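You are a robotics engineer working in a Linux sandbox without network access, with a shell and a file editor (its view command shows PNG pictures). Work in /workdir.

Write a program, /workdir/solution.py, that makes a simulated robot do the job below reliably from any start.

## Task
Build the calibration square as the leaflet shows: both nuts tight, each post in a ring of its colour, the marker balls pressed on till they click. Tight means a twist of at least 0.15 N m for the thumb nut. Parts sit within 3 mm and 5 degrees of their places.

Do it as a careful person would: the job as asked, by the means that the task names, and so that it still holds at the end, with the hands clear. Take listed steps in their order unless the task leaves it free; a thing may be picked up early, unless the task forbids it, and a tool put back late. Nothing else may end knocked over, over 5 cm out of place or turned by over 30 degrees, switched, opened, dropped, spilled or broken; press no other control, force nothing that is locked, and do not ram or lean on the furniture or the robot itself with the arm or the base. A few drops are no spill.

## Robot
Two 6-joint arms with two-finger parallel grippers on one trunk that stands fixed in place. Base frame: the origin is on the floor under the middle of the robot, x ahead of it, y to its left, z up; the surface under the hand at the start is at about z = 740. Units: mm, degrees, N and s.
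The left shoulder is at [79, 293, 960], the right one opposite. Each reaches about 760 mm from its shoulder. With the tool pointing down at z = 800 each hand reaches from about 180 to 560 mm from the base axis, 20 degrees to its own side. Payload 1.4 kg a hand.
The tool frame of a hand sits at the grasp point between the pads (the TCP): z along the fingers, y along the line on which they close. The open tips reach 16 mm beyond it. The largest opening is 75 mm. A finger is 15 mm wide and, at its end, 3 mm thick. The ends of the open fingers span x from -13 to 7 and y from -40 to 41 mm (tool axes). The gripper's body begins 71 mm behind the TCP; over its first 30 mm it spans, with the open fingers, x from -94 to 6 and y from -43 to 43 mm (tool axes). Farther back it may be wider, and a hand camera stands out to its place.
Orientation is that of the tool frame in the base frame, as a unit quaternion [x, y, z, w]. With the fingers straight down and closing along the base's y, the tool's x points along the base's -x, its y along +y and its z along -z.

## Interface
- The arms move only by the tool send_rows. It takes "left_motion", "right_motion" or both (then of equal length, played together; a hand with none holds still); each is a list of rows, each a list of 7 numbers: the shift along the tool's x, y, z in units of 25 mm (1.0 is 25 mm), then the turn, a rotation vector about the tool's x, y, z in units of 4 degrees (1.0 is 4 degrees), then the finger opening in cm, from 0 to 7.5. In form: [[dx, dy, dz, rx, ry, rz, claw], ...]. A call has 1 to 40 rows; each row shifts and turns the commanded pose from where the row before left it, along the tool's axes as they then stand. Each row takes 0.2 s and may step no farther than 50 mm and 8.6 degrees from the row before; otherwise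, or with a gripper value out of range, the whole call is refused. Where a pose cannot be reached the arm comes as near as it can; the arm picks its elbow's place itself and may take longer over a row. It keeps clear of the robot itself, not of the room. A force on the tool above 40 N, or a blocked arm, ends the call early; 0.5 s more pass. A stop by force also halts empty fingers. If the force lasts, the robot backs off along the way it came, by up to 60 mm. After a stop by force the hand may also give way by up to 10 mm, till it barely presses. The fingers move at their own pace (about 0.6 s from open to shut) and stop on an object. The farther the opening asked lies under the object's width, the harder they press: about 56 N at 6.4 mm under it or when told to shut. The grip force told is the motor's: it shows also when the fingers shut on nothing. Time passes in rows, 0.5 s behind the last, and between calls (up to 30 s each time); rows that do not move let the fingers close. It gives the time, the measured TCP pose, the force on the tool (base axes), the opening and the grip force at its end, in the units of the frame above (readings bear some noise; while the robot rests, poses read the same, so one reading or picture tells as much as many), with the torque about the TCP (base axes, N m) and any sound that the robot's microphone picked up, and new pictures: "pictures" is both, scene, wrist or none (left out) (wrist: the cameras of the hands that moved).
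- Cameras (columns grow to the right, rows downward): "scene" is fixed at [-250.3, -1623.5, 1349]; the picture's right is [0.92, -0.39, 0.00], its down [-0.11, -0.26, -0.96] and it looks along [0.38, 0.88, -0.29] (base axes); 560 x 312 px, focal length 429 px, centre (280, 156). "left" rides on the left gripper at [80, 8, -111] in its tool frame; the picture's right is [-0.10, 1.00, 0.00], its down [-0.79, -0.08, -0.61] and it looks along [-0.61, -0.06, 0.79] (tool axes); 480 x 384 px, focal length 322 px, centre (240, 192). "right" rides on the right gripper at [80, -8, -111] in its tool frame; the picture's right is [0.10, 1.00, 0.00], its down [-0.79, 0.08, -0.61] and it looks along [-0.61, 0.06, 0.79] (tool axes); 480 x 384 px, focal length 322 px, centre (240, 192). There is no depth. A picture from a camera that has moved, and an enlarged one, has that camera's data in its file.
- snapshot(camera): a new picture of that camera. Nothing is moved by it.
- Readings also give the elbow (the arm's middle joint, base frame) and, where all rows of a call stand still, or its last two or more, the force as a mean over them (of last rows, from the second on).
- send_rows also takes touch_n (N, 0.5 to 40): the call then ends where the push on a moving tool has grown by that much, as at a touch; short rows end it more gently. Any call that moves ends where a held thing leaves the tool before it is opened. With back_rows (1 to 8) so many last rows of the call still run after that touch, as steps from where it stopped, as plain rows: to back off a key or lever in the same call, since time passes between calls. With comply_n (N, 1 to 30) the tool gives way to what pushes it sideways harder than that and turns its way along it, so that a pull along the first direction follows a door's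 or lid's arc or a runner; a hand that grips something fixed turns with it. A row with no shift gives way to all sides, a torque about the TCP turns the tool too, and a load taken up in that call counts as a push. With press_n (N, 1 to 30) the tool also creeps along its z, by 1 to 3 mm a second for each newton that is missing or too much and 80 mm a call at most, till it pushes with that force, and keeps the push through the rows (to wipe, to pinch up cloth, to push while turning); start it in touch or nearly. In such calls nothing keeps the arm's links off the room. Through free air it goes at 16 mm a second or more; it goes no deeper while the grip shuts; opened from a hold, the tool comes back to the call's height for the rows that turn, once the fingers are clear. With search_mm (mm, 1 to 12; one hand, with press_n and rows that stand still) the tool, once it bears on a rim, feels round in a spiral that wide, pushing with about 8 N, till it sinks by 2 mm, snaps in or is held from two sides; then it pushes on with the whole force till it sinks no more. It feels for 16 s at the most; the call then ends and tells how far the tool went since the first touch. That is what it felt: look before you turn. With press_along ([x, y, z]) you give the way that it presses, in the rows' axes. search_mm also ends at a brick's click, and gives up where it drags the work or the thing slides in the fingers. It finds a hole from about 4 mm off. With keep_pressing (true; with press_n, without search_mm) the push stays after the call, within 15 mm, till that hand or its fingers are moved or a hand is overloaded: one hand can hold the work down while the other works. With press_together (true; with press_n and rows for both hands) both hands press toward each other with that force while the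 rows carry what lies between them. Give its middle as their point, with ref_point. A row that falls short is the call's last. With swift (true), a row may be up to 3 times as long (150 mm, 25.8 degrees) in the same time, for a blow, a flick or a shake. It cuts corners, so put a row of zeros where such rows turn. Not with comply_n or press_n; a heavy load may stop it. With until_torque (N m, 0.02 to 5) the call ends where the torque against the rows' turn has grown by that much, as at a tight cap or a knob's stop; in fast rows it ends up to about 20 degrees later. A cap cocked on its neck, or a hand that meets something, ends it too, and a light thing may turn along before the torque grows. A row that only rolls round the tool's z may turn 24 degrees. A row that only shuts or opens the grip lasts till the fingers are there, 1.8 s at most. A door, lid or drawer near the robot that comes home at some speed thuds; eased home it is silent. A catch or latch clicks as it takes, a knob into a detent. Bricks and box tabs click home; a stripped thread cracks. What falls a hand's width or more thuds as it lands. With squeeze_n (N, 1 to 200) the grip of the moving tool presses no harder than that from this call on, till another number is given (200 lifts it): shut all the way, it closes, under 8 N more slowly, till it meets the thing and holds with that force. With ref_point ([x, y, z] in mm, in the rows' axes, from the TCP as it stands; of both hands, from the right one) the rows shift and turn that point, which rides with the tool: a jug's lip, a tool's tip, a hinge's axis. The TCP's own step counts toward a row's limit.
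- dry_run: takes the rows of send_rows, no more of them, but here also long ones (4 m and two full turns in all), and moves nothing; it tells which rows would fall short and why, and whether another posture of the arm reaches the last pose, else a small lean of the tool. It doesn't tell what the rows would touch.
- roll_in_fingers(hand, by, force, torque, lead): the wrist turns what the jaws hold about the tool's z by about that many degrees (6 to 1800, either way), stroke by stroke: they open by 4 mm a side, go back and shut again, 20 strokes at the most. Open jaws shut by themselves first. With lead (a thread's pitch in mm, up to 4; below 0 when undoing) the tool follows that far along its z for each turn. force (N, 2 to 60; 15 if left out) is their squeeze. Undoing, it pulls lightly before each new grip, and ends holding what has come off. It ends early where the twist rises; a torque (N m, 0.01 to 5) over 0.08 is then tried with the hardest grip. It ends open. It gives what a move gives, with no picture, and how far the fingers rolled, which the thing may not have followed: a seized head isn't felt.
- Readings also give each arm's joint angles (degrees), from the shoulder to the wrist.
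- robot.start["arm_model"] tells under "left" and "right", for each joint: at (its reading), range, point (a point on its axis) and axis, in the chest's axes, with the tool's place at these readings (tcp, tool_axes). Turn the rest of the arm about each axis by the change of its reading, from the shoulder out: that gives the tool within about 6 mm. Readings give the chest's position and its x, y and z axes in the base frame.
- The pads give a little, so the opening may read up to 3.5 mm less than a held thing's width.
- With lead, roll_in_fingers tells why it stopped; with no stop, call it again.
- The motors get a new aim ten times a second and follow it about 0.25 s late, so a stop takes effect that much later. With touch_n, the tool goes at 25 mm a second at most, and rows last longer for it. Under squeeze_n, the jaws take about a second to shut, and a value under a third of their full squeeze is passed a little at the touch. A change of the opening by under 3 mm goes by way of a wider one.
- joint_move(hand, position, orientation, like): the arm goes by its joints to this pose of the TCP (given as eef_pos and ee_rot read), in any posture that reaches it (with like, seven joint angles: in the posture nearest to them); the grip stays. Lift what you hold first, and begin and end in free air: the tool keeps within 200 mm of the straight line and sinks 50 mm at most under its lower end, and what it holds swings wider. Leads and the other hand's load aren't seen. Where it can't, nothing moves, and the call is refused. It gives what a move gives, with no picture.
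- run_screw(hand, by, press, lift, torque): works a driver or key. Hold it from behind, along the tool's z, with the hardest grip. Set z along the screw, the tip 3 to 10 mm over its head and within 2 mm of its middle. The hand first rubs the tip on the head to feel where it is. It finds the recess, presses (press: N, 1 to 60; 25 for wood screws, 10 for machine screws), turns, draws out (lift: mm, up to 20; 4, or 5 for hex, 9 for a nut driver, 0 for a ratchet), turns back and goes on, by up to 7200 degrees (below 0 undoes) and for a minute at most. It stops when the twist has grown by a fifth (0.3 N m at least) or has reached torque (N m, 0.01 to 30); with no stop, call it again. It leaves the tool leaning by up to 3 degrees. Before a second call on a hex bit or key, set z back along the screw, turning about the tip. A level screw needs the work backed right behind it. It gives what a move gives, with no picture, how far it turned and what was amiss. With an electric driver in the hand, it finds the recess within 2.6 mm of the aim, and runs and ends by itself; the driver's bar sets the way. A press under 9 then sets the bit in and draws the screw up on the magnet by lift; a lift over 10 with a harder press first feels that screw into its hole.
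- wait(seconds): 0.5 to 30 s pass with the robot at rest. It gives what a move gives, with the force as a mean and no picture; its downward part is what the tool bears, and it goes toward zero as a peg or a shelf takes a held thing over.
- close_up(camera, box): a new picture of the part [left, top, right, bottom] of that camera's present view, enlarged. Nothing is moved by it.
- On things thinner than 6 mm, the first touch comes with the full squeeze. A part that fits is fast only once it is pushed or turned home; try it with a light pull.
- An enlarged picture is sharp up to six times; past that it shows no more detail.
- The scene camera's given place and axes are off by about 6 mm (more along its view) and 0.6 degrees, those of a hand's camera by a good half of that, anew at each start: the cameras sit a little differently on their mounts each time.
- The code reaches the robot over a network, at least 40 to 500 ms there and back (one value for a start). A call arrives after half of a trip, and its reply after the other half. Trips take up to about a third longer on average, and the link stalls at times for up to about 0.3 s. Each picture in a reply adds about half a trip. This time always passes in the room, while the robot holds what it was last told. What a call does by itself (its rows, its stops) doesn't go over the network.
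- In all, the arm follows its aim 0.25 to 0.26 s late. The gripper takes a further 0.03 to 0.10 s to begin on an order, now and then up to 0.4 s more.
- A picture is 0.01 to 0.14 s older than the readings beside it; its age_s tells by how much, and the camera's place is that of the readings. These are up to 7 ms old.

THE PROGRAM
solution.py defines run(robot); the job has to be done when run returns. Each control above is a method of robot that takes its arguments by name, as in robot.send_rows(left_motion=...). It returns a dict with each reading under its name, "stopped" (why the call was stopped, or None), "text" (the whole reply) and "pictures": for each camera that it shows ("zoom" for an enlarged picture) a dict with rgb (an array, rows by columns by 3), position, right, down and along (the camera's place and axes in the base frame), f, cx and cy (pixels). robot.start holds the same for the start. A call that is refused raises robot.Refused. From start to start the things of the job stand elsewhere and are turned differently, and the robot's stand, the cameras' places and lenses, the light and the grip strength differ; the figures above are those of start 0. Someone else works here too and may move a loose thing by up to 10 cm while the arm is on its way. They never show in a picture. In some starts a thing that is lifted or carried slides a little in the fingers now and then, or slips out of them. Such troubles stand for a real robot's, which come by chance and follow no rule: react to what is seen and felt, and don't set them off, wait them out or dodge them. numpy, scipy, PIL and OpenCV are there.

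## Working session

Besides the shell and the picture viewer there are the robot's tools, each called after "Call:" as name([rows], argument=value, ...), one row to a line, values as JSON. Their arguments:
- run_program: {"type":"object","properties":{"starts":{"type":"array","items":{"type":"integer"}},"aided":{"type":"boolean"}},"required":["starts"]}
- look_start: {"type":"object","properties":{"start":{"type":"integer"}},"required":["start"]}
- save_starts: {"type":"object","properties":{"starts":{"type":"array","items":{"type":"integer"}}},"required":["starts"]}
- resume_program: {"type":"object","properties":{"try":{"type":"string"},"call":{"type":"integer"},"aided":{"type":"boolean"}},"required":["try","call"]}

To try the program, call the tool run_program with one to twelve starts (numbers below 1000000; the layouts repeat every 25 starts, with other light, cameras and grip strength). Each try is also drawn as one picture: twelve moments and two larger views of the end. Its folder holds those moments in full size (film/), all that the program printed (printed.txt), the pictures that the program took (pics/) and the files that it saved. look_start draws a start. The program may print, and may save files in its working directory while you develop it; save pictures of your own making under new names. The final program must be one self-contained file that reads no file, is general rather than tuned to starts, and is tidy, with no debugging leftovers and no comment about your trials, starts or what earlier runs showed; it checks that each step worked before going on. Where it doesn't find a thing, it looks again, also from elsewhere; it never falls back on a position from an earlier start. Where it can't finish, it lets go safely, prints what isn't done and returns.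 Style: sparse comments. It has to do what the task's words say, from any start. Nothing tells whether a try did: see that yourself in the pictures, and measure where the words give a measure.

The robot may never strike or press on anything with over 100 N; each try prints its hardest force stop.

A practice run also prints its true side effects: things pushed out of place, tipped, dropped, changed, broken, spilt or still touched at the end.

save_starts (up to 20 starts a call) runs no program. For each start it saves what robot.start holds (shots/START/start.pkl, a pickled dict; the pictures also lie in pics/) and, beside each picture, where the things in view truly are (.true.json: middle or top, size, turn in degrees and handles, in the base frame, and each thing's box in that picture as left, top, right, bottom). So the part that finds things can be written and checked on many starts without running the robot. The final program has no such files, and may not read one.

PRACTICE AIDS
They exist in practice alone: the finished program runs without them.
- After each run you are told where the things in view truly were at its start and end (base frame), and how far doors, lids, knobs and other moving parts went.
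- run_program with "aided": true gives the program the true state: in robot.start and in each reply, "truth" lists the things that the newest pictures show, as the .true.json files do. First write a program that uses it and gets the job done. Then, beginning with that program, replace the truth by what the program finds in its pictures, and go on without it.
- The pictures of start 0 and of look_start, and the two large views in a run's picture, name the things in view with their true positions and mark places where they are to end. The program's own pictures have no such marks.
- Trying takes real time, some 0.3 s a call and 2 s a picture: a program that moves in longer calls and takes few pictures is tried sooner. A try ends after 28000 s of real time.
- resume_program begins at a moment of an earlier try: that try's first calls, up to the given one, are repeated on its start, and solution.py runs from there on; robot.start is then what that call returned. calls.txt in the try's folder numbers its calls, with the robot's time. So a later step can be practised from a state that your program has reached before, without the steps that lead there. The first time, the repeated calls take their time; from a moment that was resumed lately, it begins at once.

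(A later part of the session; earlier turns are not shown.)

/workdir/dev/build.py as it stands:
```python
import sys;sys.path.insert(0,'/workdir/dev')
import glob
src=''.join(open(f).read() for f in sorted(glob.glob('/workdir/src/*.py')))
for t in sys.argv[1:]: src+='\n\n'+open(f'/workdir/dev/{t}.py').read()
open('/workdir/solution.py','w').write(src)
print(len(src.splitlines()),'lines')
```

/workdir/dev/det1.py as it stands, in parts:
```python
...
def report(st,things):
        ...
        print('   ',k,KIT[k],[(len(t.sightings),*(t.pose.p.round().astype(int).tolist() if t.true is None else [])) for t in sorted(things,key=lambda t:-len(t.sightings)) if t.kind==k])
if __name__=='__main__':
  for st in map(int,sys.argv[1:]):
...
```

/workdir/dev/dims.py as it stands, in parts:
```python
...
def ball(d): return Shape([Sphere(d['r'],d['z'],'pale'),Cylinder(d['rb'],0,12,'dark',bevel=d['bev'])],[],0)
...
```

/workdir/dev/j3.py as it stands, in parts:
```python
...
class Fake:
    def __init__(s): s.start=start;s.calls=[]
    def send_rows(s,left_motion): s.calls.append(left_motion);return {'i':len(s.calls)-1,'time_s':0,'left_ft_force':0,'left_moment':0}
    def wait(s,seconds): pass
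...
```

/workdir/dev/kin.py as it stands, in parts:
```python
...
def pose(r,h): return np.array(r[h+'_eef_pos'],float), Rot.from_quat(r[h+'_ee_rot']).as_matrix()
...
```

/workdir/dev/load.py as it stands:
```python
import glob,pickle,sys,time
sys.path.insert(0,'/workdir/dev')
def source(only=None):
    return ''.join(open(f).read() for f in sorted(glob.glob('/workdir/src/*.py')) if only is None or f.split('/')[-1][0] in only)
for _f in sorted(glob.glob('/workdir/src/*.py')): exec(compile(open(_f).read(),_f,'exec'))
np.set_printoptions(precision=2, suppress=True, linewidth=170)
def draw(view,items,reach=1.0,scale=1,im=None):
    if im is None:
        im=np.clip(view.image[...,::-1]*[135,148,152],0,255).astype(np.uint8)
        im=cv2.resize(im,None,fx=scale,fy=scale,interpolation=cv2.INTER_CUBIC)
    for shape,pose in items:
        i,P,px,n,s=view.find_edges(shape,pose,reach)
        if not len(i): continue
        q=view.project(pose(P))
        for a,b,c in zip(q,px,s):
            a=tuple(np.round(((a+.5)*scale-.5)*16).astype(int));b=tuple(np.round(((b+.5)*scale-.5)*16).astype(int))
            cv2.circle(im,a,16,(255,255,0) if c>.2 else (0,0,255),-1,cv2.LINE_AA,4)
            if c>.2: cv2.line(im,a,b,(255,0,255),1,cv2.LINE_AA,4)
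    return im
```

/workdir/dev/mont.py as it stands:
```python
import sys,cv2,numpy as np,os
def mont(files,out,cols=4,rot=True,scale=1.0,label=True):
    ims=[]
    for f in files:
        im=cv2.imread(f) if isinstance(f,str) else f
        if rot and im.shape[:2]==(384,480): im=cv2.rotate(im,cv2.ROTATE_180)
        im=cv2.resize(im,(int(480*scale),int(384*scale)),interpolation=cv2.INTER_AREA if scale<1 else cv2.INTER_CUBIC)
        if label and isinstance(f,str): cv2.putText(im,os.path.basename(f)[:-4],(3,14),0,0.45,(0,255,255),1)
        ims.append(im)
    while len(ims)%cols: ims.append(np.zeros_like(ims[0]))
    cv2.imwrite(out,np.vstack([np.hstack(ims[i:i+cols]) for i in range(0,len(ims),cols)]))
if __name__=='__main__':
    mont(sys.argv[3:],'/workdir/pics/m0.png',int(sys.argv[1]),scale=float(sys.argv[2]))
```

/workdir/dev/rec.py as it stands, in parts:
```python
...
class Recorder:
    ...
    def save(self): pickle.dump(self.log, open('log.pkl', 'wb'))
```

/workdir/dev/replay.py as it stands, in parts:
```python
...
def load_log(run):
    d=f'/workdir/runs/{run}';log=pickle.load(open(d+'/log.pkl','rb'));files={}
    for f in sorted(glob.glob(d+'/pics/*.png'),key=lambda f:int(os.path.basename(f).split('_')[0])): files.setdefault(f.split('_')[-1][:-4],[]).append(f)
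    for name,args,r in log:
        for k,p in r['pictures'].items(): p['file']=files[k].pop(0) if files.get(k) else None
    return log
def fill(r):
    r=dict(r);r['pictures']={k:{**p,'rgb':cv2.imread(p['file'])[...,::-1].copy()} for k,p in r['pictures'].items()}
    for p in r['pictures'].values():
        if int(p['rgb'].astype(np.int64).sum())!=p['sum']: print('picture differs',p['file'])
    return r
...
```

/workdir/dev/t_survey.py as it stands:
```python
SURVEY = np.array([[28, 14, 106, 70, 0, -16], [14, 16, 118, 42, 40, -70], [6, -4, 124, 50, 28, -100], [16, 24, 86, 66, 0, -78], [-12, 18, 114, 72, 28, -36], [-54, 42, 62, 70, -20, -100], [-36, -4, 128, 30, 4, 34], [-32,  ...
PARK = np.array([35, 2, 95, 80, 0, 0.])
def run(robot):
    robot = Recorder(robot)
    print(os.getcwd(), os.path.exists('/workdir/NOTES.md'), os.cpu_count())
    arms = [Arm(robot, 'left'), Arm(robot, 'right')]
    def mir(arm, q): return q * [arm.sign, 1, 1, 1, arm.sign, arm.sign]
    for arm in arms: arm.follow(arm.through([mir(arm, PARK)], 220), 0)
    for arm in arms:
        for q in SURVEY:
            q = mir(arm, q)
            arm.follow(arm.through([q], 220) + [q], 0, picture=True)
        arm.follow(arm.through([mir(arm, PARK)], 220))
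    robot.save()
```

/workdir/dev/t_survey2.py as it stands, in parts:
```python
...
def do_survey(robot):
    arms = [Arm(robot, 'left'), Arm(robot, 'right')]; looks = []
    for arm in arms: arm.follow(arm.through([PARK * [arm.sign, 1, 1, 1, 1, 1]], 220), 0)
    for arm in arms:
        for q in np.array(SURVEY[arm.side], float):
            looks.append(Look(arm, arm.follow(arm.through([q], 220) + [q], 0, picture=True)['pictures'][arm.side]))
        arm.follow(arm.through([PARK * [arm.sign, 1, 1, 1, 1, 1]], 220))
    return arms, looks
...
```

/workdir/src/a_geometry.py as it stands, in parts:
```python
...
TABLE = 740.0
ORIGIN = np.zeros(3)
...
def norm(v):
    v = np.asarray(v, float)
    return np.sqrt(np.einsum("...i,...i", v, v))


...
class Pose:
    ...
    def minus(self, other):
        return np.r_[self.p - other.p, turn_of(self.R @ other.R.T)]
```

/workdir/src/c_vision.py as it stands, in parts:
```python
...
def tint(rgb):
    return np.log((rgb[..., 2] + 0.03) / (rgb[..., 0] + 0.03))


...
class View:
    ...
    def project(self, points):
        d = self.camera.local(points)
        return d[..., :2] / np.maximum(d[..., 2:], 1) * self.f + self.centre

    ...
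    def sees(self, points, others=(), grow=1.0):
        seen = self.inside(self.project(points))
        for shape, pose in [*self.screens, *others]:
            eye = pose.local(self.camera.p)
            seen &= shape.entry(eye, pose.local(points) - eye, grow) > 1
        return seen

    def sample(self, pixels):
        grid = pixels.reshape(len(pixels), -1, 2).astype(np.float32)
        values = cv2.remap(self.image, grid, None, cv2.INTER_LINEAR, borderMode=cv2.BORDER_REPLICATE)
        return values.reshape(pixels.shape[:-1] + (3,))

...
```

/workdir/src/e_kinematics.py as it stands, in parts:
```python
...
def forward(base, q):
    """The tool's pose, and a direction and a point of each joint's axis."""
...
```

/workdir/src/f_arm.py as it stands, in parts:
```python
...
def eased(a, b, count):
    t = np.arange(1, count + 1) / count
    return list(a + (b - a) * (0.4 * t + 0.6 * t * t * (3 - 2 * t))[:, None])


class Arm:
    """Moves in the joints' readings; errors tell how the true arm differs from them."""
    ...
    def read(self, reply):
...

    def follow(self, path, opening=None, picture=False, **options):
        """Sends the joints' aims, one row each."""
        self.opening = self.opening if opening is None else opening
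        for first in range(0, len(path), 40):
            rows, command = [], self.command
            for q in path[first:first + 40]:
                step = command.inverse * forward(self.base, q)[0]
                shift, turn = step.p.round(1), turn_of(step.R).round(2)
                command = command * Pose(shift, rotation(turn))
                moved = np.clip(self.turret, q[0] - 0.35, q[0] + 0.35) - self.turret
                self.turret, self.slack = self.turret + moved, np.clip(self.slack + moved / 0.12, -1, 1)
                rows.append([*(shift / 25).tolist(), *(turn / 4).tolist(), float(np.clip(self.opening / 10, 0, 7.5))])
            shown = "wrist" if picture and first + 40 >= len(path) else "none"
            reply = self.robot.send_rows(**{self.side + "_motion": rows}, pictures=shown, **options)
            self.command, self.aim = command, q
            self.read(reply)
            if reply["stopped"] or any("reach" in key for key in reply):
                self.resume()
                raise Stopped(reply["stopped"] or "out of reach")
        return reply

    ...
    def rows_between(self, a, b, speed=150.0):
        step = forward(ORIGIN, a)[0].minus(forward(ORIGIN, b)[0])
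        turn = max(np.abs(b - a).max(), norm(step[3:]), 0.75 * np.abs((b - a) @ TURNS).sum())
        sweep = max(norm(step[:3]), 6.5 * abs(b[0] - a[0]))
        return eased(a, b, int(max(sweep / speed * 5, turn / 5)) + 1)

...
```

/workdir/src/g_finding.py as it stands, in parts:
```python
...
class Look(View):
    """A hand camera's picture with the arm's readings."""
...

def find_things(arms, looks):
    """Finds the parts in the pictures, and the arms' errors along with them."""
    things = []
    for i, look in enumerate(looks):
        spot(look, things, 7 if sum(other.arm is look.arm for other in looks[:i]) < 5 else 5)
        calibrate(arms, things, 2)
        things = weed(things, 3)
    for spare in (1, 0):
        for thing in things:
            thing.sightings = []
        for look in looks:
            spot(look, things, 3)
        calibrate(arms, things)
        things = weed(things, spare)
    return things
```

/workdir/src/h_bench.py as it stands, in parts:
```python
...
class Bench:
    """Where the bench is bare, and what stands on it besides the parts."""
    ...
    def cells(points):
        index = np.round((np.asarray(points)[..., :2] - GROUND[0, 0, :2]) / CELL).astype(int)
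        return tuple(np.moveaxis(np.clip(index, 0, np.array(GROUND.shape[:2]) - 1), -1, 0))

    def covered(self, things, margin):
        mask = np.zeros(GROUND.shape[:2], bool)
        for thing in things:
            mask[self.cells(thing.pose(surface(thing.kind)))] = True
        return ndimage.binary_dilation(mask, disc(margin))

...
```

Call:
run_program(starts=[0,1,2,3,4,5,7,8,9,10])

```text
start 0: the program crashed; ended at 16 s after 6 calls; force stops 0; side effects: none; picture: runs/016_start0/film.png
truly, at the start (base frame, mm): corner piece middle [492.0, 277.0, 756.0], turned 17.0 degrees; long arm middle [500.0, 22.0, 750.0], turned -102.0 degrees; short arm middle [341.0, -32.0, 750.0], turned 16.0 degrees; spirit level middle [265.0, 81.0, 749.0], turned 169.0 degrees; spirit level middle [393.0, 75.0, 749.0], turned 126.0 degrees; tall gold post middle [517.0, -332.0, 786.0], turned -92.0 degrees; short red post middle [277.0, -243.0, 759.0], turned -102.0 degrees; medium blue post middle [471.0, -376.0, 775.0], turned -92.0 degrees; short red post middle [462.0, -218.0, 759.0], turned 11.0 degrees; tall gold post middle [516.0, -377.0, 786.0], turned -92.0 degrees; thumb nut middle [356.0, 304.0, 747.0], turned -133.0 degrees; thumb nut middle [337.0, 100.0, 747.0], turned -24.0 degrees; marker ball middle [342.0, -501.0, 754.0], turned 94.0 degrees; marker ball middle [531.0, -142.0, 754.0], turned 34.0 degrees; marker ball middle [304.0, -189.0, 754.0], turned -112.0 degrees; marker ball middle [493.0, -454.0, 754.0], turned 28.0 degrees
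truly, at the end (base frame, mm): corner piece middle [492.0, 277.0, 756.0], turned 17.0 degrees; long arm middle [500.0, 22.0, 750.0], turned -102.0 degrees; short arm middle [341.0, -32.0, 750.0], turned 16.0 degrees; spirit level middle [265.0, 81.0, 749.0], turned 169.0 degrees; spirit level middle [393.0, 75.0, 749.0], turned 126.0 degrees; tall gold post middle [517.0, -332.0, 786.0], turned -92.0 degrees; medium blue post middle [471.0, -376.0, 775.0], turned -92.0 degrees; medium blue post middle [519.0, -287.0, 775.0], turned -92.0 degrees; tall gold post middle [516.0, -377.0, 786.0], turned -92.0 degrees; thumb nut middle [356.0, 304.0, 747.0], turned -133.0 degrees; marker ball middle [342.0, -501.0, 754.0], turned 94.0 degrees; marker ball middle [493.0, -454.0, 754.0], turned 28.0 degrees; marker ball middle [553.0, -512.0, 754.0], turned -103.0 degrees; aerial middle [505.0, 585.0, 788.0], turned 0.0 degrees; blue data lead middle [298.0, -555.0, 743.0]; blue plug middle [405.0, -529.0, 747.0], turned -90.0 degrees
Traceback (most recent call last):
  File "solution.py", line 1038, in run
    do_survey(robot)
    ~~~~~~~~~^^^^^^^
  File "solution.py", line 1033, in do_survey
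    looks.append(Look(arm, arm.follow(arm.through([q], 220) + [q], 0, picture=True)['pictures'][arm.side]))
                           ~~~~~~~~~~^^^^^^^^^^^^^^^^^^^^^^^^^^^^^^^^^^^^^^^^^^^^^^
  File "solution.py", line 658, in follow
    reply = self.robot.send_rows(**{self.side + "_motion": rows}, pictures=shown, **options)
  File "solution.py", line 1020, in call
    r = getattr(self.robot, name)(**args); self.keep(name, args, r); return r
Refused: row 4 steps farther than a row can; nothing moved

start 1: the program crashed; ended at 18 s after 6 calls; force stops 0; side effects: none; picture: runs/016_start1/film.png
truly, at the start (base frame, mm): corner piece middle [264.0, -315.0, 756.0], turned -108.0 degrees; long arm middle [490.0, -200.0, 750.0], turned -90.0 degrees; short arm middle [325.0, 90.0, 750.0], turned -79.0 degrees; spirit level middle [407.0, 67.0, 749.0], turned -63.0 degrees; spirit level middle [546.0, 158.0, 749.0], turned -19.0 degrees; tall gold post middle [510.0, -414.0, 786.0], turned -88.0 degrees; short red post middle [573.0, -341.0, 759.0], turned -95.0 degrees; medium blue post middle [466.0, -460.0, 775.0], turned -88.0 degrees; short red post middle [414.0, -512.0, 759.0], turned -146.0 degrees; medium blue post middle [509.0, -369.0, 775.0], turned -88.0 degrees; tall gold post middle [511.0, -459.0, 786.0], turned -88.0 degrees; thumb nut middle [534.0, 32.0, 747.0], turned 139.0 degrees; thumb nut middle [312.0, 261.0, 747.0], turned -159.0 degrees; marker ball middle [544.0, -192.0, 754.0], turned 179.0 degrees; marker ball middle [277.0, -474.0, 754.0], turned 100.0 degrees; marker ball middle [412.0, -205.0, 754.0], turned -35.0 degrees
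truly, at the end (base frame, mm): corner piece middle [264.0, -315.0, 756.0], turned -108.0 degrees; long arm middle [490.0, -200.0, 750.0], turned -90.0 degrees; short arm middle [325.0, 90.0, 750.0], turned -79.0 degrees; spirit level middle [407.0, 67.0, 749.0], turned -63.0 degrees; spirit level middle [546.0, 158.0, 749.0], turned -19.0 degrees; tall gold post middle [510.0, -414.0, 786.0], turned -88.0 degrees; short red post middle [573.0, -341.0, 759.0], turned -95.0 degrees; medium blue post middle [466.0, -460.0, 775.0], turned -88.0 degrees; short red post middle [414.0, -512.0, 759.0], turned -146.0 degrees; medium blue post middle [509.0, -369.0, 775.0], turned -88.0 degrees; tall gold post middle [511.0, -459.0, 786.0], turned -88.0 degrees; thumb nut middle [534.0, 32.0, 747.0], turned 139.0 degrees; thumb nut middle [312.0, 261.0, 747.0], turned -159.0 degrees; marker ball middle [544.0, -192.0, 754.0], turned 179.0 degrees; marker ball middle [277.0, -474.0, 754.0], turned 100.0 degrees; marker ball middle [412.0, -205.0, 754.0], turned -35.0 degrees
Traceback (most recent call last):
  File "solution.py", line 1038, in run
    do_survey(robot)
    ~~~~~~~~~^^^^^^^
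  File "solution.py", line 1033, in do_survey
    looks.append(Look(arm, arm.follow(arm.through([q], 220) + [q], 0, picture=True)['pictures'][arm.side]))
                           ~~~~~~~~~~^^^^^^^^^^^^^^^^^^^^^^^^^^^^^^^^^^^^^^^^^^^^^^
  File "solution.py", line 658, in follow
    reply = self.robot.send_rows(**{self.side + "_motion": rows}, pictures=shown, **options)
  File "solution.py", line 1020, in call
    r = getattr(self.robot, name)(**args); self.keep(name, args, r); return r
Refused: row 4 steps farther than a row can; nothing moved

start 2: the program crashed; ended at 17 s after 6 calls; force stops 0; side effects: none; picture: runs/016_start2/film.png
truly, at the start (base frame, mm): corner piece middle [384.0, -66.0, 756.0], turned -171.0 degrees; long arm middle [565.0, -157.0, 750.0], turned -77.0 degrees; short arm middle [420.0, 51.0, 750.0], turned -160.0 degrees; spirit level middle [556.0, 84.0, 749.0], turned -72.0 degrees; spirit level middle [457.0, 276.0, 749.0], turned 94.0 degrees; tall gold post middle [612.0, -400.0, 786.0], turned -88.0 degrees; short red post middle [609.0, -534.0, 759.0], turned 78.0 degrees; medium blue post middle [569.0, -446.0, 775.0], turned -88.0 degrees; short red post middle [473.0, -166.0, 759.0], turned -55.0 degrees; medium blue post middle [611.0, -355.0, 775.0], turned -88.0 degrees; tall gold post middle [614.0, -445.0, 786.0], turned -88.0 degrees; thumb nut middle [647.0, 228.0, 747.0], turned -35.0 degrees; thumb nut middle [645.0, 132.0, 747.0], turned -46.0 degrees; marker ball middle [359.0, -208.0, 754.0], turned 52.0 degrees; marker ball middle [542.0, -509.0, 754.0], turned -160.0 degrees; marker ball middle [482.0, -296.0, 754.0], turned 106.0 degrees
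truly, at the end (base frame, mm): corner piece middle [384.0, -66.0, 756.0], turned -171.0 degrees; long arm middle [565.0, -157.0, 750.0], turned -77.0 degrees; short arm middle [420.0, 51.0, 750.0], turned -160.0 degrees; spirit level middle [556.0, 84.0, 749.0], turned -72.0 degrees; spirit level middle [457.0, 276.0, 749.0], turned 94.0 degrees; tall gold post middle [612.0, -400.0, 786.0], turned -88.0 degrees; short red post middle [609.0, -534.0, 759.0], turned 78.0 degrees; medium blue post middle [569.0, -446.0, 775.0], turned -88.0 degrees; short red post middle [473.0, -166.0, 759.0], turned -55.0 degrees; medium blue post middle [611.0, -355.0, 775.0], turned -88.0 degrees; tall gold post middle [614.0, -445.0, 786.0], turned -88.0 degrees; thumb nut middle [647.0, 228.0, 747.0], turned -35.0 degrees; thumb nut middle [645.0, 132.0, 747.0], turned -46.0 degrees; marker ball middle [359.0, -208.0, 754.0], turned 52.0 degrees; marker ball middle [542.0, -509.0, 754.0], turned -160.0 degrees; marker ball middle [482.0, -296.0, 754.0], turned 106.0 degrees
Traceback (most recent call last):
  File "solution.py", line 1038, in run
    do_survey(robot)
    ~~~~~~~~~^^^^^^^
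  File "solution.py", line 1033, in do_survey
    looks.append(Look(arm, arm.follow(arm.through([q], 220) + [q], 0, picture=True)['pictures'][arm.side]))
                           ~~~~~~~~~~^^^^^^^^^^^^^^^^^^^^^^^^^^^^^^^^^^^^^^^^^^^^^^
  File "solution.py", line 658, in follow
    reply = self.robot.send_rows(**{self.side + "_motion": rows}, pictures=shown, **options)
  File "solution.py", line 1020, in call
    r = getattr(self.robot, name)(**args); self.keep(name, args, r); return r
Refused: row 4 steps farther than a row can; nothing moved

start 3: the program crashed; ended at 16 s after 6 calls; force stops 0; side effects: none; picture: runs/016_start3/film.png
truly, at the start (base frame, mm): corner piece middle [308.0, 61.0, 756.0], turned -170.0 degrees; long arm middle [436.0, 38.0, 750.0], turned -108.0 degrees; short arm middle [339.0, 224.0, 750.0], turned 4.0 degrees; spirit level middle [329.0, 278.0, 749.0], turned -14.0 degrees; spirit level middle [356.0, 363.0, 749.0], turned -163.0 degrees; tall gold post middle [526.0, -263.0, 786.0], turned -89.0 degrees; short red post middle [222.0, -136.0, 759.0], turned -112.0 degrees; medium blue post middle [482.0, -309.0, 775.0], turned -89.0 degrees; short red post middle [635.0, -344.0, 759.0], turned 61.0 degrees; medium blue post middle [525.0, -218.0, 775.0], turned -89.0 degrees; tall gold post middle [527.0, -308.0, 786.0], turned -89.0 degrees; thumb nut middle [220.0, 346.0, 747.0], turned -167.0 degrees; thumb nut middle [533.0, 159.0, 747.0], turned 14.0 degrees; marker ball middle [545.0, -104.0, 754.0], turned -56.0 degrees; marker ball middle [600.0, -253.0, 754.0], turned 138.0 degrees; marker ball middle [496.0, -143.0, 754.0], turned 41.0 degrees
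truly, at the end (base frame, mm): corner piece middle [308.0, 61.0, 756.0], turned -170.0 degrees; long arm middle [436.0, 38.0, 750.0], turned -108.0 degrees; short arm middle [339.0, 224.0, 750.0], turned 4.0 degrees; spirit level middle [329.0, 278.0, 749.0], turned -14.0 degrees; spirit level middle [356.0, 363.0, 749.0], turned -163.0 degrees; tall gold post middle [526.0, -263.0, 786.0], turned -89.0 degrees; short red post middle [222.0, -136.0, 759.0], turned -112.0 degrees; medium blue post middle [482.0, -309.0, 775.0], turned -89.0 degrees; short red post middle [635.0, -344.0, 759.0], turned 61.0 degrees; medium blue post middle [525.0, -218.0, 775.0], turned -89.0 degrees; tall gold post middle [527.0, -308.0, 786.0], turned -89.0 degrees; thumb nut middle [220.0, 346.0, 747.0], turned -167.0 degrees; thumb nut middle [533.0, 159.0, 747.0], turned 14.0 degrees; marker ball middle [545.0, -104.0, 754.0], turned -56.0 degrees; marker ball middle [600.0, -253.0, 754.0], turned 138.0 degrees; marker ball middle [496.0, -143.0, 754.0], turned 41.0 degrees
Traceback (most recent call last):
  File "solution.py", line 1038, in run
    do_survey(robot)
    ~~~~~~~~~^^^^^^^
  File "solution.py", line 1033, in do_survey
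    looks.append(Look(arm, arm.follow(arm.through([q], 220) + [q], 0, picture=True)['pictures'][arm.side]))
                           ~~~~~~~~~~^^^^^^^^^^^^^^^^^^^^^^^^^^^^^^^^^^^^^^^^^^^^^^
  File "solution.py", line 658, in follow
    reply = self.robot.send_rows(**{self.side + "_motion": rows}, pictures=shown, **options)
  File "solution.py", line 1020, in call
    r = getattr(self.robot, name)(**args); self.keep(name, args, r); return r
Refused: row 4 steps farther than a row can; nothing moved

start 4: the program crashed; ended at 18 s after 6 calls; force stops 0; side effects: none; picture: runs/016_start4/film.png
truly, at the start (base frame, mm): corner piece middle [377.0, 9.0, 756.0], turned 109.0 degrees; long arm middle [560.0, -12.0, 750.0], turned -109.0 degrees; short arm middle [364.0, 200.0, 750.0], turned -172.0 degrees; spirit level middle [309.0, 116.0, 749.0], turned -121.0 degrees; spirit level middle [532.0, 162.0, 749.0], turned -111.0 degrees; tall gold post middle [592.0, -288.0, 786.0], turned -88.0 degrees; medium blue post middle [549.0, -335.0, 775.0], turned -88.0 degrees; short red post middle [454.0, -350.0, 767.0], turned -144.0 degrees; medium blue post middle [590.0, -243.0, 775.0], turned -88.0 degrees; tall gold post middle [594.0, -333.0, 786.0], turned -88.0 degrees; thumb nut middle [607.0, 295.0, 747.0], turned 137.0 degrees; thumb nut middle [297.0, 310.0, 747.0], turned -82.0 degrees; marker ball middle [523.0, -403.0, 754.0], turned 61.0 degrees; marker ball middle [349.0, -189.0, 754.0], turned 20.0 degrees; marker ball middle [431.0, -215.0, 751.0], turned 166.0 degrees; marker ball middle [415.0, -91.0, 754.0], turned -81.0 degrees
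truly, at the end (base frame, mm): corner piece middle [377.0, 9.0, 756.0], turned 109.0 degrees; long arm middle [560.0, -12.0, 750.0], turned -109.0 degrees; short arm middle [364.0, 200.0, 750.0], turned -172.0 degrees; spirit level middle [309.0, 116.0, 749.0], turned -121.0 degrees; spirit level middle [532.0, 162.0, 749.0], turned -111.0 degrees; tall gold post middle [592.0, -288.0, 786.0], turned -88.0 degrees; short red post middle [646.0, -377.0, 759.0], turned 97.0 degrees; medium blue post middle [549.0, -335.0, 775.0], turned -88.0 degrees; short red post middle [454.0, -350.0, 767.0], turned -144.0 degrees; medium blue post middle [590.0, -243.0, 775.0], turned -88.0 degrees; tall gold post middle [594.0, -333.0, 786.0], turned -88.0 degrees; thumb nut middle [607.0, 295.0, 747.0], turned 137.0 degrees; thumb nut middle [297.0, 310.0, 747.0], turned -82.0 degrees; marker ball middle [523.0, -403.0, 754.0], turned 61.0 degrees; marker ball middle [349.0, -189.0, 754.0], turned 20.0 degrees; marker ball middle [431.0, -215.0, 751.0], turned 166.0 degrees
Traceback (most recent call last):
  File "solution.py", line 1038, in run
    do_survey(robot)
    ~~~~~~~~~^^^^^^^
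  File "solution.py", line 1033, in do_survey
    looks.append(Look(arm, arm.follow(arm.through([q], 220) + [q], 0, picture=True)['pictures'][arm.side]))
                           ~~~~~~~~~~^^^^^^^^^^^^^^^^^^^^^^^^^^^^^^^^^^^^^^^^^^^^^^
  File "solution.py", line 658, in follow
    reply = self.robot.send_rows(**{self.side + "_motion": rows}, pictures=shown, **options)
  File "solution.py", line 1020, in call
    r = getattr(self.robot, name)(**args); self.keep(name, args, r); return r
Refused: row 4 steps farther than a row can; nothing moved

start 5: the program crashed; ended at 17 s after 6 calls; force stops 0; side effects: none; picture: runs/016_start5/film.png
truly, at the start (base frame, mm): corner piece middle [314.0, -174.0, 756.0], turned -93.0 degrees; long arm middle [561.0, -32.0, 750.0], turned 89.0 degrees; short arm middle [582.0, 191.0, 750.0], turned -176.0 degrees; spirit level middle [383.0, 25.0, 749.0], turned 34.0 degrees; spirit level middle [497.0, 109.0, 749.0], turned 77.0 degrees; tall gold post middle [550.0, -413.0, 786.0], turned -77.0 degrees; short red post middle [566.0, -543.0, 759.0], turned 169.0 degrees; medium blue post middle [516.0, -467.0, 775.0], turned -77.0 degrees; short red post middle [340.0, -550.0, 759.0], turned -157.0 degrees; medium blue post middle [539.0, -370.0, 775.0], turned -77.0 degrees; tall gold post middle [560.0, -457.0, 786.0], turned -77.0 degrees; thumb nut middle [407.0, 146.0, 747.0], turned -41.0 degrees; thumb nut middle [354.0, -31.0, 747.0], turned 120.0 degrees; marker ball middle [705.0, -360.0, 754.0], turned -13.0 degrees; marker ball middle [456.0, -472.0, 762.0], turned 180.0 degrees; marker ball middle [452.0, -131.0, 754.0], turned 120.0 degrees
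truly, at the end (base frame, mm): corner piece middle [314.0, -174.0, 756.0], turned -93.0 degrees; long arm middle [561.0, -32.0, 750.0], turned 89.0 degrees; short arm middle [582.0, 191.0, 750.0], turned -176.0 degrees; spirit level middle [383.0, 25.0, 749.0], turned 34.0 degrees; spirit level middle [497.0, 109.0, 749.0], turned 77.0 degrees; tall gold post middle [550.0, -413.0, 786.0], turned -77.0 degrees; short red post middle [566.0, -543.0, 759.0], turned 169.0 degrees; medium blue post middle [516.0, -467.0, 775.0], turned -77.0 degrees; short red post middle [340.0, -550.0, 759.0], turned -157.0 degrees; medium blue post middle [539.0, -370.0, 775.0], turned -77.0 degrees; tall gold post middle [560.0, -457.0, 786.0], turned -77.0 degrees; thumb nut middle [407.0, 146.0, 747.0], turned -41.0 degrees; thumb nut middle [354.0, -31.0, 747.0], turned 120.0 degrees; marker ball middle [705.0, -360.0, 754.0], turned -13.0 degrees; marker ball middle [456.0, -472.0, 762.0], turned 180.0 degrees; marker ball middle [452.0, -131.0, 754.0], turned 120.0 degrees
Traceback (most recent call last):
  File "solution.py", line 1038, in run
    do_survey(robot)
    ~~~~~~~~~^^^^^^^
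  File "solution.py", line 1033, in do_survey
    looks.append(Look(arm, arm.follow(arm.through([q], 220) + [q], 0, picture=True)['pictures'][arm.side]))
                           ~~~~~~~~~~^^^^^^^^^^^^^^^^^^^^^^^^^^^^^^^^^^^^^^^^^^^^^^
  File "solution.py", line 658, in follow
    reply = self.robot.send_rows(**{self.side + "_motion": rows}, pictures=shown, **options)
  File "solution.py", line 1020, in call
    r = getattr(self.robot, name)(**args); self.keep(name, args, r); return r
Refused: row 4 steps farther than a row can; nothing moved

start 7: the program crashed; ended at 16 s after 6 calls; force stops 0; side effects: none; picture: runs/016_start7/film.png
truly, at the start (base frame, mm): corner piece middle [442.0, -69.0, 756.0], turned 171.0 degrees; long arm middle [507.0, 56.0, 750.0], turned 170.0 degrees; short arm middle [560.0, 220.0, 750.0], turned 74.0 degrees; spirit level middle [344.0, 10.0, 749.0], turned 132.0 degrees; spirit level middle [458.0, 276.0, 749.0], turned 76.0 degrees; tall gold post middle [518.0, -286.0, 786.0], turned -85.0 degrees; short red post middle [396.0, -150.0, 759.0], turned 99.0 degrees; medium blue post middle [477.0, -334.0, 775.0], turned -85.0 degrees; short red post middle [376.0, -349.0, 767.0], turned 172.0 degrees; medium blue post middle [514.0, -241.0, 775.0], turned -85.0 degrees; tall gold post middle [522.0, -330.0, 786.0], turned -85.0 degrees; thumb nut middle [541.0, -98.0, 747.0], turned 2.0 degrees; thumb nut middle [457.0, 345.0, 747.0], turned -136.0 degrees; marker ball middle [281.0, -61.0, 754.0], turned 75.0 degrees; marker ball middle [493.0, -407.0, 754.0], turned 179.0 degrees; marker ball middle [416.0, -466.0, 754.0], turned 25.0 degrees
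truly, at the end (base frame, mm): corner piece middle [442.0, -69.0, 756.0], turned 171.0 degrees; long arm middle [507.0, 56.0, 750.0], turned 170.0 degrees; short arm middle [560.0, 220.0, 750.0], turned 74.0 degrees; spirit level middle [344.0, 10.0, 749.0], turned 132.0 degrees; spirit level middle [458.0, 276.0, 749.0], turned 76.0 degrees; tall gold post middle [518.0, -286.0, 786.0], turned -85.0 degrees; short red post middle [396.0, -150.0, 759.0], turned 99.0 degrees; medium blue post middle [477.0, -334.0, 775.0], turned -85.0 degrees; short red post middle [376.0, -349.0, 767.0], turned 172.0 degrees; medium blue post middle [514.0, -241.0, 775.0], turned -85.0 degrees; tall gold post middle [522.0, -330.0, 786.0], turned -85.0 degrees; thumb nut middle [541.0, -98.0, 747.0], turned 2.0 degrees; thumb nut middle [457.0, 345.0, 747.0], turned -136.0 degrees; marker ball middle [281.0, -61.0, 754.0], turned 75.0 degrees; marker ball middle [493.0, -407.0, 754.0], turned 179.0 degrees; marker ball middle [416.0, -466.0, 754.0], turned 25.0 degrees
Traceback (most recent call last):
  File "solution.py", line 1038, in run
    do_survey(robot)
    ~~~~~~~~~^^^^^^^
  File "solution.py", line 1033, in do_survey
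    looks.append(Look(arm, arm.follow(arm.through([q], 220) + [q], 0, picture=True)['pictures'][arm.side]))
                           ~~~~~~~~~~^^^^^^^^^^^^^^^^^^^^^^^^^^^^^^^^^^^^^^^^^^^^^^
  File "solution.py", line 658, in follow
    reply = self.robot.send_rows(**{self.side + "_motion": rows}, pictures=shown, **options)
  File "solution.py", line 1020, in call
    r = getattr(self.robot, name)(**args); self.keep(name, args, r); return r
Refused: row 4 steps farther than a row can; nothing moved

start 8: the program crashed; ended at 15 s after 6 calls; force stops 0; side effects: none; picture: runs/016_start8/film.png
truly, at the start (base frame, mm): corner piece middle [563.0, 105.0, 756.0], turned -135.0 degrees; long arm middle [540.0, -100.0, 750.0], turned -90.0 degrees; short arm middle [306.0, 189.0, 750.0], turned -100.0 degrees; spirit level middle [402.0, -37.0, 749.0], turned 125.0 degrees; spirit level middle [396.0, 340.0, 749.0], turned 149.0 degrees; tall gold post middle [591.0, -340.0, 786.0], turned -92.0 degrees; short red post middle [419.0, -231.0, 759.0], turned 147.0 degrees; medium blue post middle [545.0, -384.0, 775.0], turned -92.0 degrees; short red post middle [444.0, 104.0, 759.0], turned 90.0 degrees; medium blue post middle [593.0, -295.0, 775.0], turned -92.0 degrees; tall gold post middle [590.0, -385.0, 786.0], turned -92.0 degrees; thumb nut middle [471.0, -188.0, 747.0], turned 25.0 degrees; thumb nut middle [374.0, 116.0, 747.0], turned -17.0 degrees; marker ball middle [276.0, -334.0, 754.0], turned -27.0 degrees; marker ball middle [352.0, -242.0, 754.0], turned 164.0 degrees; marker ball middle [400.0, -173.0, 754.0], turned -83.0 degrees
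truly, at the end (base frame, mm): corner piece middle [563.0, 105.0, 756.0], turned -135.0 degrees; long arm middle [540.0, -100.0, 750.0], turned -90.0 degrees; short arm middle [306.0, 189.0, 750.0], turned -100.0 degrees; spirit level middle [402.0, -37.0, 749.0], turned 125.0 degrees; spirit level middle [396.0, 340.0, 749.0], turned 149.0 degrees; tall gold post middle [591.0, -340.0, 786.0], turned -92.0 degrees; short red post middle [419.0, -231.0, 759.0], turned 147.0 degrees; medium blue post middle [545.0, -384.0, 775.0], turned -92.0 degrees; short red post middle [444.0, 104.0, 759.0], turned 90.0 degrees; medium blue post middle [593.0, -295.0, 775.0], turned -92.0 degrees; tall gold post middle [590.0, -385.0, 786.0], turned -92.0 degrees; thumb nut middle [471.0, -188.0, 747.0], turned 25.0 degrees; thumb nut middle [374.0, 116.0, 747.0], turned -17.0 degrees; marker ball middle [276.0, -334.0, 754.0], turned -27.0 degrees; marker ball middle [352.0, -242.0, 754.0], turned 164.0 degrees; marker ball middle [400.0, -173.0, 754.0], turned -83.0 degrees
Traceback (most recent call last):
  File "solution.py", line 1038, in run
    do_survey(robot)
    ~~~~~~~~~^^^^^^^
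  File "solution.py", line 1033, in do_survey
    looks.append(Look(arm, arm.follow(arm.through([q], 220) + [q], 0, picture=True)['pictures'][arm.side]))
                           ~~~~~~~~~~^^^^^^^^^^^^^^^^^^^^^^^^^^^^^^^^^^^^^^^^^^^^^^
  File "solution.py", line 658, in follow
    reply = self.robot.send_rows(**{self.side + "_motion": rows}, pictures=shown, **options)
  File "solution.py", line 1020, in call
    r = getattr(self.robot, name)(**args); self.keep(name, args, r); return r
Refused: row 4 steps farther than a row can; nothing moved

start 9: the program crashed; ended at 19 s after 6 calls; force stops 0; side effects: none; picture: runs/016_start9/film.png
truly, at the start (base frame, mm): corner piece middle [294.0, 64.0, 756.0], turned 99.0 degrees; long arm middle [467.0, -74.0, 750.0], turned 24.0 degrees; short arm middle [231.0, 252.0, 750.0], turned -88.0 degrees; spirit level middle [289.0, 390.0, 749.0], turned -103.0 degrees; spirit level middle [386.0, 221.0, 749.0], turned 130.0 degrees; short red post middle [594.0, -242.0, 759.0], turned 168.0 degrees; short red post middle [625.0, -307.0, 759.0], turned -108.0 degrees; medium blue post middle [507.0, -215.0, 775.0], turned -90.0 degrees; thumb nut middle [304.0, 223.0, 747.0], turned -159.0 degrees; thumb nut middle [480.0, 157.0, 747.0], turned -175.0 degrees; marker ball middle [279.0, -116.0, 754.0], turned 154.0 degrees; marker ball middle [557.0, -177.0, 754.0], turned 178.0 degrees; marker ball middle [405.0, -220.0, 762.0], turned 172.0 degrees; marker ball middle [311.0, -265.0, 754.0], turned -52.0 degrees; marker ball middle [594.0, -358.0, 754.0], turned 45.0 degrees; blue data lead middle [298.0, -455.0, 743.0]
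truly, at the end (base frame, mm): corner piece middle [294.0, 64.0, 756.0], turned 99.0 degrees; long arm middle [467.0, -74.0, 750.0], turned 24.0 degrees; short arm middle [231.0, 252.0, 750.0], turned -88.0 degrees; spirit level middle [289.0, 390.0, 749.0], turned -103.0 degrees; spirit level middle [386.0, 221.0, 749.0], turned 130.0 degrees; tall gold post middle [507.0, -260.0, 786.0], turned -90.0 degrees; short red post middle [594.0, -242.0, 759.0], turned 168.0 degrees; medium blue post middle [461.0, -305.0, 775.0], turned -90.0 degrees; short red post middle [625.0, -307.0, 759.0], turned -108.0 degrees; medium blue post middle [507.0, -215.0, 775.0], turned -90.0 degrees; tall gold post middle [506.0, -305.0, 786.0], turned -90.0 degrees; thumb nut middle [304.0, 223.0, 747.0], turned -159.0 degrees; thumb nut middle [480.0, 157.0, 747.0], turned -175.0 degrees; marker ball middle [279.0, -116.0, 754.0], turned 154.0 degrees; marker ball middle [557.0, -177.0, 754.0], turned 178.0 degrees; marker ball middle [405.0, -220.0, 762.0], turned 172.0 degrees
Traceback (most recent call last):
  File "solution.py", line 1038, in run
    do_survey(robot)
    ~~~~~~~~~^^^^^^^
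  File "solution.py", line 1033, in do_survey
    looks.append(Look(arm, arm.follow(arm.through([q], 220) + [q], 0, picture=True)['pictures'][arm.side]))
                           ~~~~~~~~~~^^^^^^^^^^^^^^^^^^^^^^^^^^^^^^^^^^^^^^^^^^^^^^
  File "solution.py", line 658, in follow
    reply = self.robot.send_rows(**{self.side + "_motion": rows}, pictures=shown, **options)
  File "solution.py", line 1020, in call
    r = getattr(self.robot, name)(**args); self.keep(name, args, r); return r
Refused: row 4 steps farther than a row can; nothing moved

start 10: the program crashed; ended at 18 s after 6 calls; force stops 0; side effects: none; picture: runs/016_start10/film.png
truly, at the start (base frame, mm): corner piece middle [347.0, -106.0, 756.0], turned 2.0 degrees; long arm middle [514.0, 24.0, 750.0], turned -87.0 degrees; short arm middle [430.0, 272.0, 750.0], turned 178.0 degrees; spirit level middle [435.0, 120.0, 749.0], turned 122.0 degrees; spirit level middle [301.0, 344.0, 749.0], turned 2.0 degrees; tall gold post middle [550.0, -262.0, 786.0], turned -98.0 degrees; short red post middle [230.0, -101.0, 759.0], turned 90.0 degrees; medium blue post middle [499.0, -300.0, 775.0], turned -98.0 degrees; short red post middle [672.0, -195.0, 759.0], turned -139.0 degrees; medium blue post middle [557.0, -217.0, 775.0], turned -98.0 degrees; thumb nut middle [304.0, 78.0, 747.0], turned -27.0 degrees; thumb nut middle [401.0, 181.0, 747.0], turned 2.0 degrees; marker ball middle [428.0, -126.0, 754.0], turned 72.0 degrees; marker ball middle [452.0, -209.0, 762.0], turned -97.0 degrees; marker ball middle [311.0, -307.0, 754.0], turned -168.0 degrees; marker ball middle [544.0, -398.0, 754.0], turned 77.0 degrees
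truly, at the end (base frame, mm): corner piece middle [347.0, -106.0, 756.0], turned 2.0 degrees; long arm middle [514.0, 24.0, 750.0], turned -87.0 degrees; short arm middle [430.0, 272.0, 750.0], turned 178.0 degrees; spirit level middle [435.0, 120.0, 749.0], turned 122.0 degrees; spirit level middle [301.0, 344.0, 749.0], turned 2.0 degrees; tall gold post middle [550.0, -262.0, 786.0], turned -98.0 degrees; short red post middle [230.0, -101.0, 759.0], turned 90.0 degrees; medium blue post middle [499.0, -300.0, 775.0], turned -98.0 degrees; short red post middle [672.0, -195.0, 759.0], turned -139.0 degrees; medium blue post middle [557.0, -217.0, 775.0], turned -98.0 degrees; tall gold post middle [543.0, -306.0, 786.0], turned -98.0 degrees; thumb nut middle [304.0, 78.0, 747.0], turned -27.0 degrees; thumb nut middle [401.0, 181.0, 747.0], turned 2.0 degrees; marker ball middle [428.0, -126.0, 754.0], turned 72.0 degrees; marker ball middle [452.0, -209.0, 762.0], turned -97.0 degrees; marker ball middle [311.0, -307.0, 754.0], turned -168.0 degrees
Traceback (most recent call last):
  File "solution.py", line 1038, in run
    do_survey(robot)
    ~~~~~~~~~^^^^^^^
  File "solution.py", line 1033, in do_survey
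    looks.append(Look(arm, arm.follow(arm.through([q], 220) + [q], 0, picture=True)['pictures'][arm.side]))
                           ~~~~~~~~~~^^^^^^^^^^^^^^^^^^^^^^^^^^^^^^^^^^^^^^^^^^^^^^
  File "solution.py", line 658, in follow
    reply = self.robot.send_rows(**{self.side + "_motion": rows}, pictures=shown, **options)
  File "solution.py", line 1020, in call
    r = getattr(self.robot, name)(**args); self.keep(name, args, r); return r
Refused: row 4 steps farther than a row can; nothing moved
```

```bash
cd /workdir && python - <<'EOF'
p='/workdir/src/f_arm.py';s=open(p).read()
s=s.replace('''        self.opening = self.opening if opening is None else opening
        for first''','''        self.opening = self.opening if opening is None else opening
        path = [q for a, b in zip([self.aim, *path], path) for q in self.split(a, b)]
        for first''')
s=s.replace('''    def follow(self, path''','''    def split(self, a, b):
        step = forward(ORIGIN, a)[0].minus(forward(ORIGIN, b)[0])
        if norm(step[:3]) < 48 and norm(step[3:]) < 8.4:
            return [b]
        return self.split(a, (a + b) / 2) + self.split((a + b) / 2, b)

    def follow(self, path''')
s=s.replace("return eased(a, b, int(max(sweep / speed * 5, turn / 5)) + 1)","return eased(a, b, int(max(sweep / speed * 5, turn / 6)) + 1)")
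open(p,'w').write(s)
p='/workdir/dev/t_survey2.py';s=open(p).read()
s=s.replace('220)','170)').replace('''    do_survey(robot)
    robot.save()''','''    try: do_survey(robot)
    except Exception as e: print(repr(e))
    robot.save()''')
open(p,'w').write(s)
EOF
python dev/build.py rec t_survey2
```

```text
1047 lines
```

Call:
run_program(starts=[0])

```text
start 0: the program ran to its end; ended at 81 s after 28 calls; force stops 0; side effects: none; picture: runs/017_start0/film.png
truly, at the start (base frame, mm): corner piece middle [492.0, 277.0, 756.0], turned 17.0 degrees; long arm middle [500.0, 22.0, 750.0], turned -102.0 degrees; short arm middle [341.0, -32.0, 750.0], turned 16.0 degrees; spirit level middle [265.0, 81.0, 749.0], turned 169.0 degrees; spirit level middle [393.0, 75.0, 749.0], turned 126.0 degrees; tall gold post middle [517.0, -332.0, 786.0], turned -92.0 degrees; short red post middle [277.0, -243.0, 759.0], turned -102.0 degrees; medium blue post middle [471.0, -376.0, 775.0], turned -92.0 degrees; short red post middle [462.0, -218.0, 759.0], turned 11.0 degrees; tall gold post middle [516.0, -377.0, 786.0], turned -92.0 degrees; thumb nut middle [356.0, 304.0, 747.0], turned -133.0 degrees; thumb nut middle [337.0, 100.0, 747.0], turned -24.0 degrees; marker ball middle [342.0, -501.0, 754.0], turned 94.0 degrees; marker ball middle [531.0, -142.0, 754.0], turned 34.0 degrees; marker ball middle [304.0, -189.0, 754.0], turned -112.0 degrees; marker ball middle [493.0, -454.0, 754.0], turned 28.0 degrees
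truly, at the end (base frame, mm): corner piece middle [492.0, 277.0, 756.0], turned 17.0 degrees; long arm middle [500.0, 22.0, 750.0], turned -102.0 degrees; short arm middle [341.0, -32.0, 750.0], turned 16.0 degrees; spirit level middle [265.0, 81.0, 749.0], turned 169.0 degrees; spirit level middle [393.0, 75.0, 749.0], turned 126.0 degrees; tall gold post middle [517.0, -332.0, 786.0], turned -92.0 degrees; medium blue post middle [471.0, -376.0, 775.0], turned -92.0 degrees; medium blue post middle [519.0, -287.0, 775.0], turned -92.0 degrees; tall gold post middle [516.0, -377.0, 786.0], turned -92.0 degrees; thumb nut middle [356.0, 304.0, 747.0], turned -133.0 degrees; marker ball middle [342.0, -501.0, 754.0], turned 94.0 degrees; marker ball middle [493.0, -454.0, 754.0], turned 28.0 degrees; marker ball middle [553.0, -512.0, 754.0], turned -103.0 degrees; blue data lead middle [298.0, -555.0, 743.0]; blue plug middle [405.0, -529.0, 747.0], turned -90.0 degrees; blue plug middle [405.0, -581.0, 747.0], turned -90.0 degrees
```

```bash
cd /workdir/dev && export OMP_NUM_THREADS=1 && cat > surv.py <<'EOF'
from replay import *
from mont import mont
from det1 import report
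def get(run):
    """looks of the survey of any run, from its log"""
    log=load_log(run)
    class R: start=fill(log[0][2])
    arms={s:Arm(R,s) for s in('left','right')};looks=[]
    for name,args,r in log[1:]:
        if name!='send_rows': continue
        side='left' if 'left_motion' in args else 'right';arm=arms[side];q0=arm.q;arm.read(r);arm.slack=np.sign(arm.q[0]-q0[0]) if abs(arm.q[0]-q0[0])>.3 else arm.slack
        if side in r['pictures']: looks.append(Look(arm,fill(r)['pictures'][side]))
        if len(looks)==24: break
    return list(arms.values()),looks
def show(bench,things):
    im=np.dstack([np.clip(bench.room*3,0,255)]*3).astype(np.uint8);im[~bench.top]=(60,0,0)
    for p in bench.points: im[bench.cells(p)]=(0,min(255,int(p[2]-740)),255)
    im[bench.covered(things,0)]=(0,200,0)
    return cv2.resize(im[::-1,::-1],None,fx=2,fy=2,interpolation=0)
if __name__=='__main__':
    for run in sys.argv[1:]:
        arms,looks=get(run);t0=time.time();balance(looks);things=find_things(arms,looks);t1=time.time();bench=Bench(looks,things)
        print(run,'%.0f %.1f'%(t1-t0,time.time()-t1),len(bench.points));report(int(run.split('start')[1]),things)
        cv2.imwrite(f'/tmp/b_{run}.png',show(bench,things))
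        for t in things: t.sightings=[]
        pickle.dump(([a.errors for a in arms],[(t.kind,t.pose.p,t.pose.R) for t in things],bench.__dict__),open(f'/workdir/dev/cache_{run.split("start")[1]}.pkl','wb'))
EOF
python - <<'EOF'
p='/workdir/src/g_finding.py';s=open(p).read()
s=s.replace('''def find_things(''','''def balance(looks):
    """Takes each camera's white from the middle of the bench."""
    points = np.array(list(itertools.product(range(320, 560, 8), range(-440, 300, 8), [TABLE])))
    for arm in {look.arm for look in looks}:
        own = [look for look in looks if look.arm is arm]
        rgb = np.vstack([look.sample(look.project(points))[look.sees(points, grow=8)] for look in own])
        ratio = np.median(rgb[np.abs(tint(rgb) - np.median(tint(rgb))) < 0.05], 0)
        arm.white = arm.white * ratio
        for look in own:
            look.image /= ratio


def find_things(''')
open(p,'w').write(s)
EOF
(python surv.py 017_start0 015_start1 015_start4 > /tmp/a.txt 2>&1 & python surv.py 015_start6 015_start13 015_start17 > /tmp/b.txt 2>&1; wait; cat /tmp/a.txt /tmp/b.txt | tr -d '\n' | sed 's/    / /g; s/\]\([0-9]\)/]\n\1/g'); python -c "
import cv2,glob,numpy as np
I=[cv2.imread(f) for f in sorted(glob.glob('/tmp/b_*.png'))];cv2.imwrite('/workdir/pics/m0.png',np.vstack([np.hstack(I[:3]),np.hstack(I[3:6])]))"
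```

```text
017_start0 26 0.2 4803 off [3.26 2.46 0.02] rms [0.34 0.52 0.43] corner piece 1 [(6,)] long arm 1 [(9,)] short arm 1 [(5,)] nut 2 [(8,), (5,)] level 2 [(10,), (5,)] red post 2 [(6,), (5,)] blue post 2 [(6, 523, -285, 748), (6,)] gold post 2 [(6,), (5,)] ball 6 [(10, 338, -133, 740), (7,), (6,), (6, 557, -511, 739), (6,), (5,)]
015_start1 20 0.2 3704 off [ 5.08 -0.58  0.11] rms [0.39 0.59 0.83] corner piece 1 [(5,)] long arm 1 [(6,)] short arm 1 [(9,)] nut 2 [(7,), (5,)] level 2 [(8,), (3,)] red post 2 [(6,), (5,)] blue post 2 [(6,), (1, 484, -694, 747)] gold post 2 [(5,), (5,)] ball 6 [(12, 403, -23, 740), (8,), (6,), (6, 262, -84, 740), (6,), (6, 378, -303, 741)]
015_start4 21 0.2 4624 off [0.37 0.89 0.47] rms [0.96 3.44 3.46] corner piece 1 [(12,)] long arm 1 [(6,)] short arm 1 [(4,)] nut 2 [(5,), (4,)] level 2 [(6,), (6,)] red post 2 [(6,), (6, 647, -377, 741)] blue post 2 [(6,), (4,)] gold post 2 [(6,), (3,)] ball 6 [(11,), (8,), (8, 406, -134, 741), (7,), (6, 434, -429, 741), (5,)]
015_start6 20 0.2 3683 off [-12.59  -0.93   0.42] rms [0.58 0.5  0.73] corner piece 1 [(10,)] long arm 1 [(4,)] short arm 1 [(6,)] nut 2 [(9,), (6,)] level 2 [(9,), (6,)] red post 2 [(9,), (6,)] blue post 2 [(7,), (5,)] gold post 2 [(5,), (4,)] ball 6 [(6,), (5, 326, -537, 741), (5, 327, -457, 741), (4,), (4,), (3, 676, -391, 740)]
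015_start13 21 0.2 4737 off [ 6.96 -3.83  0.1 ] rms [0.82 0.52 0.81] corner piece 1 [(7,)] long arm 1 [(9,)] short arm 1 [(5,)] nut 2 [(6,), (4,)] level 2 [(10,), (4,)] red post 2 [(8,), (7,)] blue post 2 [(6,), (6, 539, -275, 748)] gold post 2 [(5,), (4,)] ball 6 [(12,), (12,), (7, 323, -238, 741), (7,), (6,), (6, 480, -428, 741)]
015_start17 17 0.2 4663 off [ 3.05 -0.13  0.07] rms [0.61 0.48 0.78] corner piece 1 [(7,)] long arm 1 [(4,)] short arm 1 [(4,)] nut 2 [(7,), (4,)] level 2 [(5,), (4,)] red post 2 [(7,), (5,)] blue post 2 [(10,), (5,)] gold post 2 [(5,), (3,)] ball 6 [(12, 394, -56, 740), (12,), (10,), (6, 552, -24, 740), (6, 451, -278, 748), (5,)]
```

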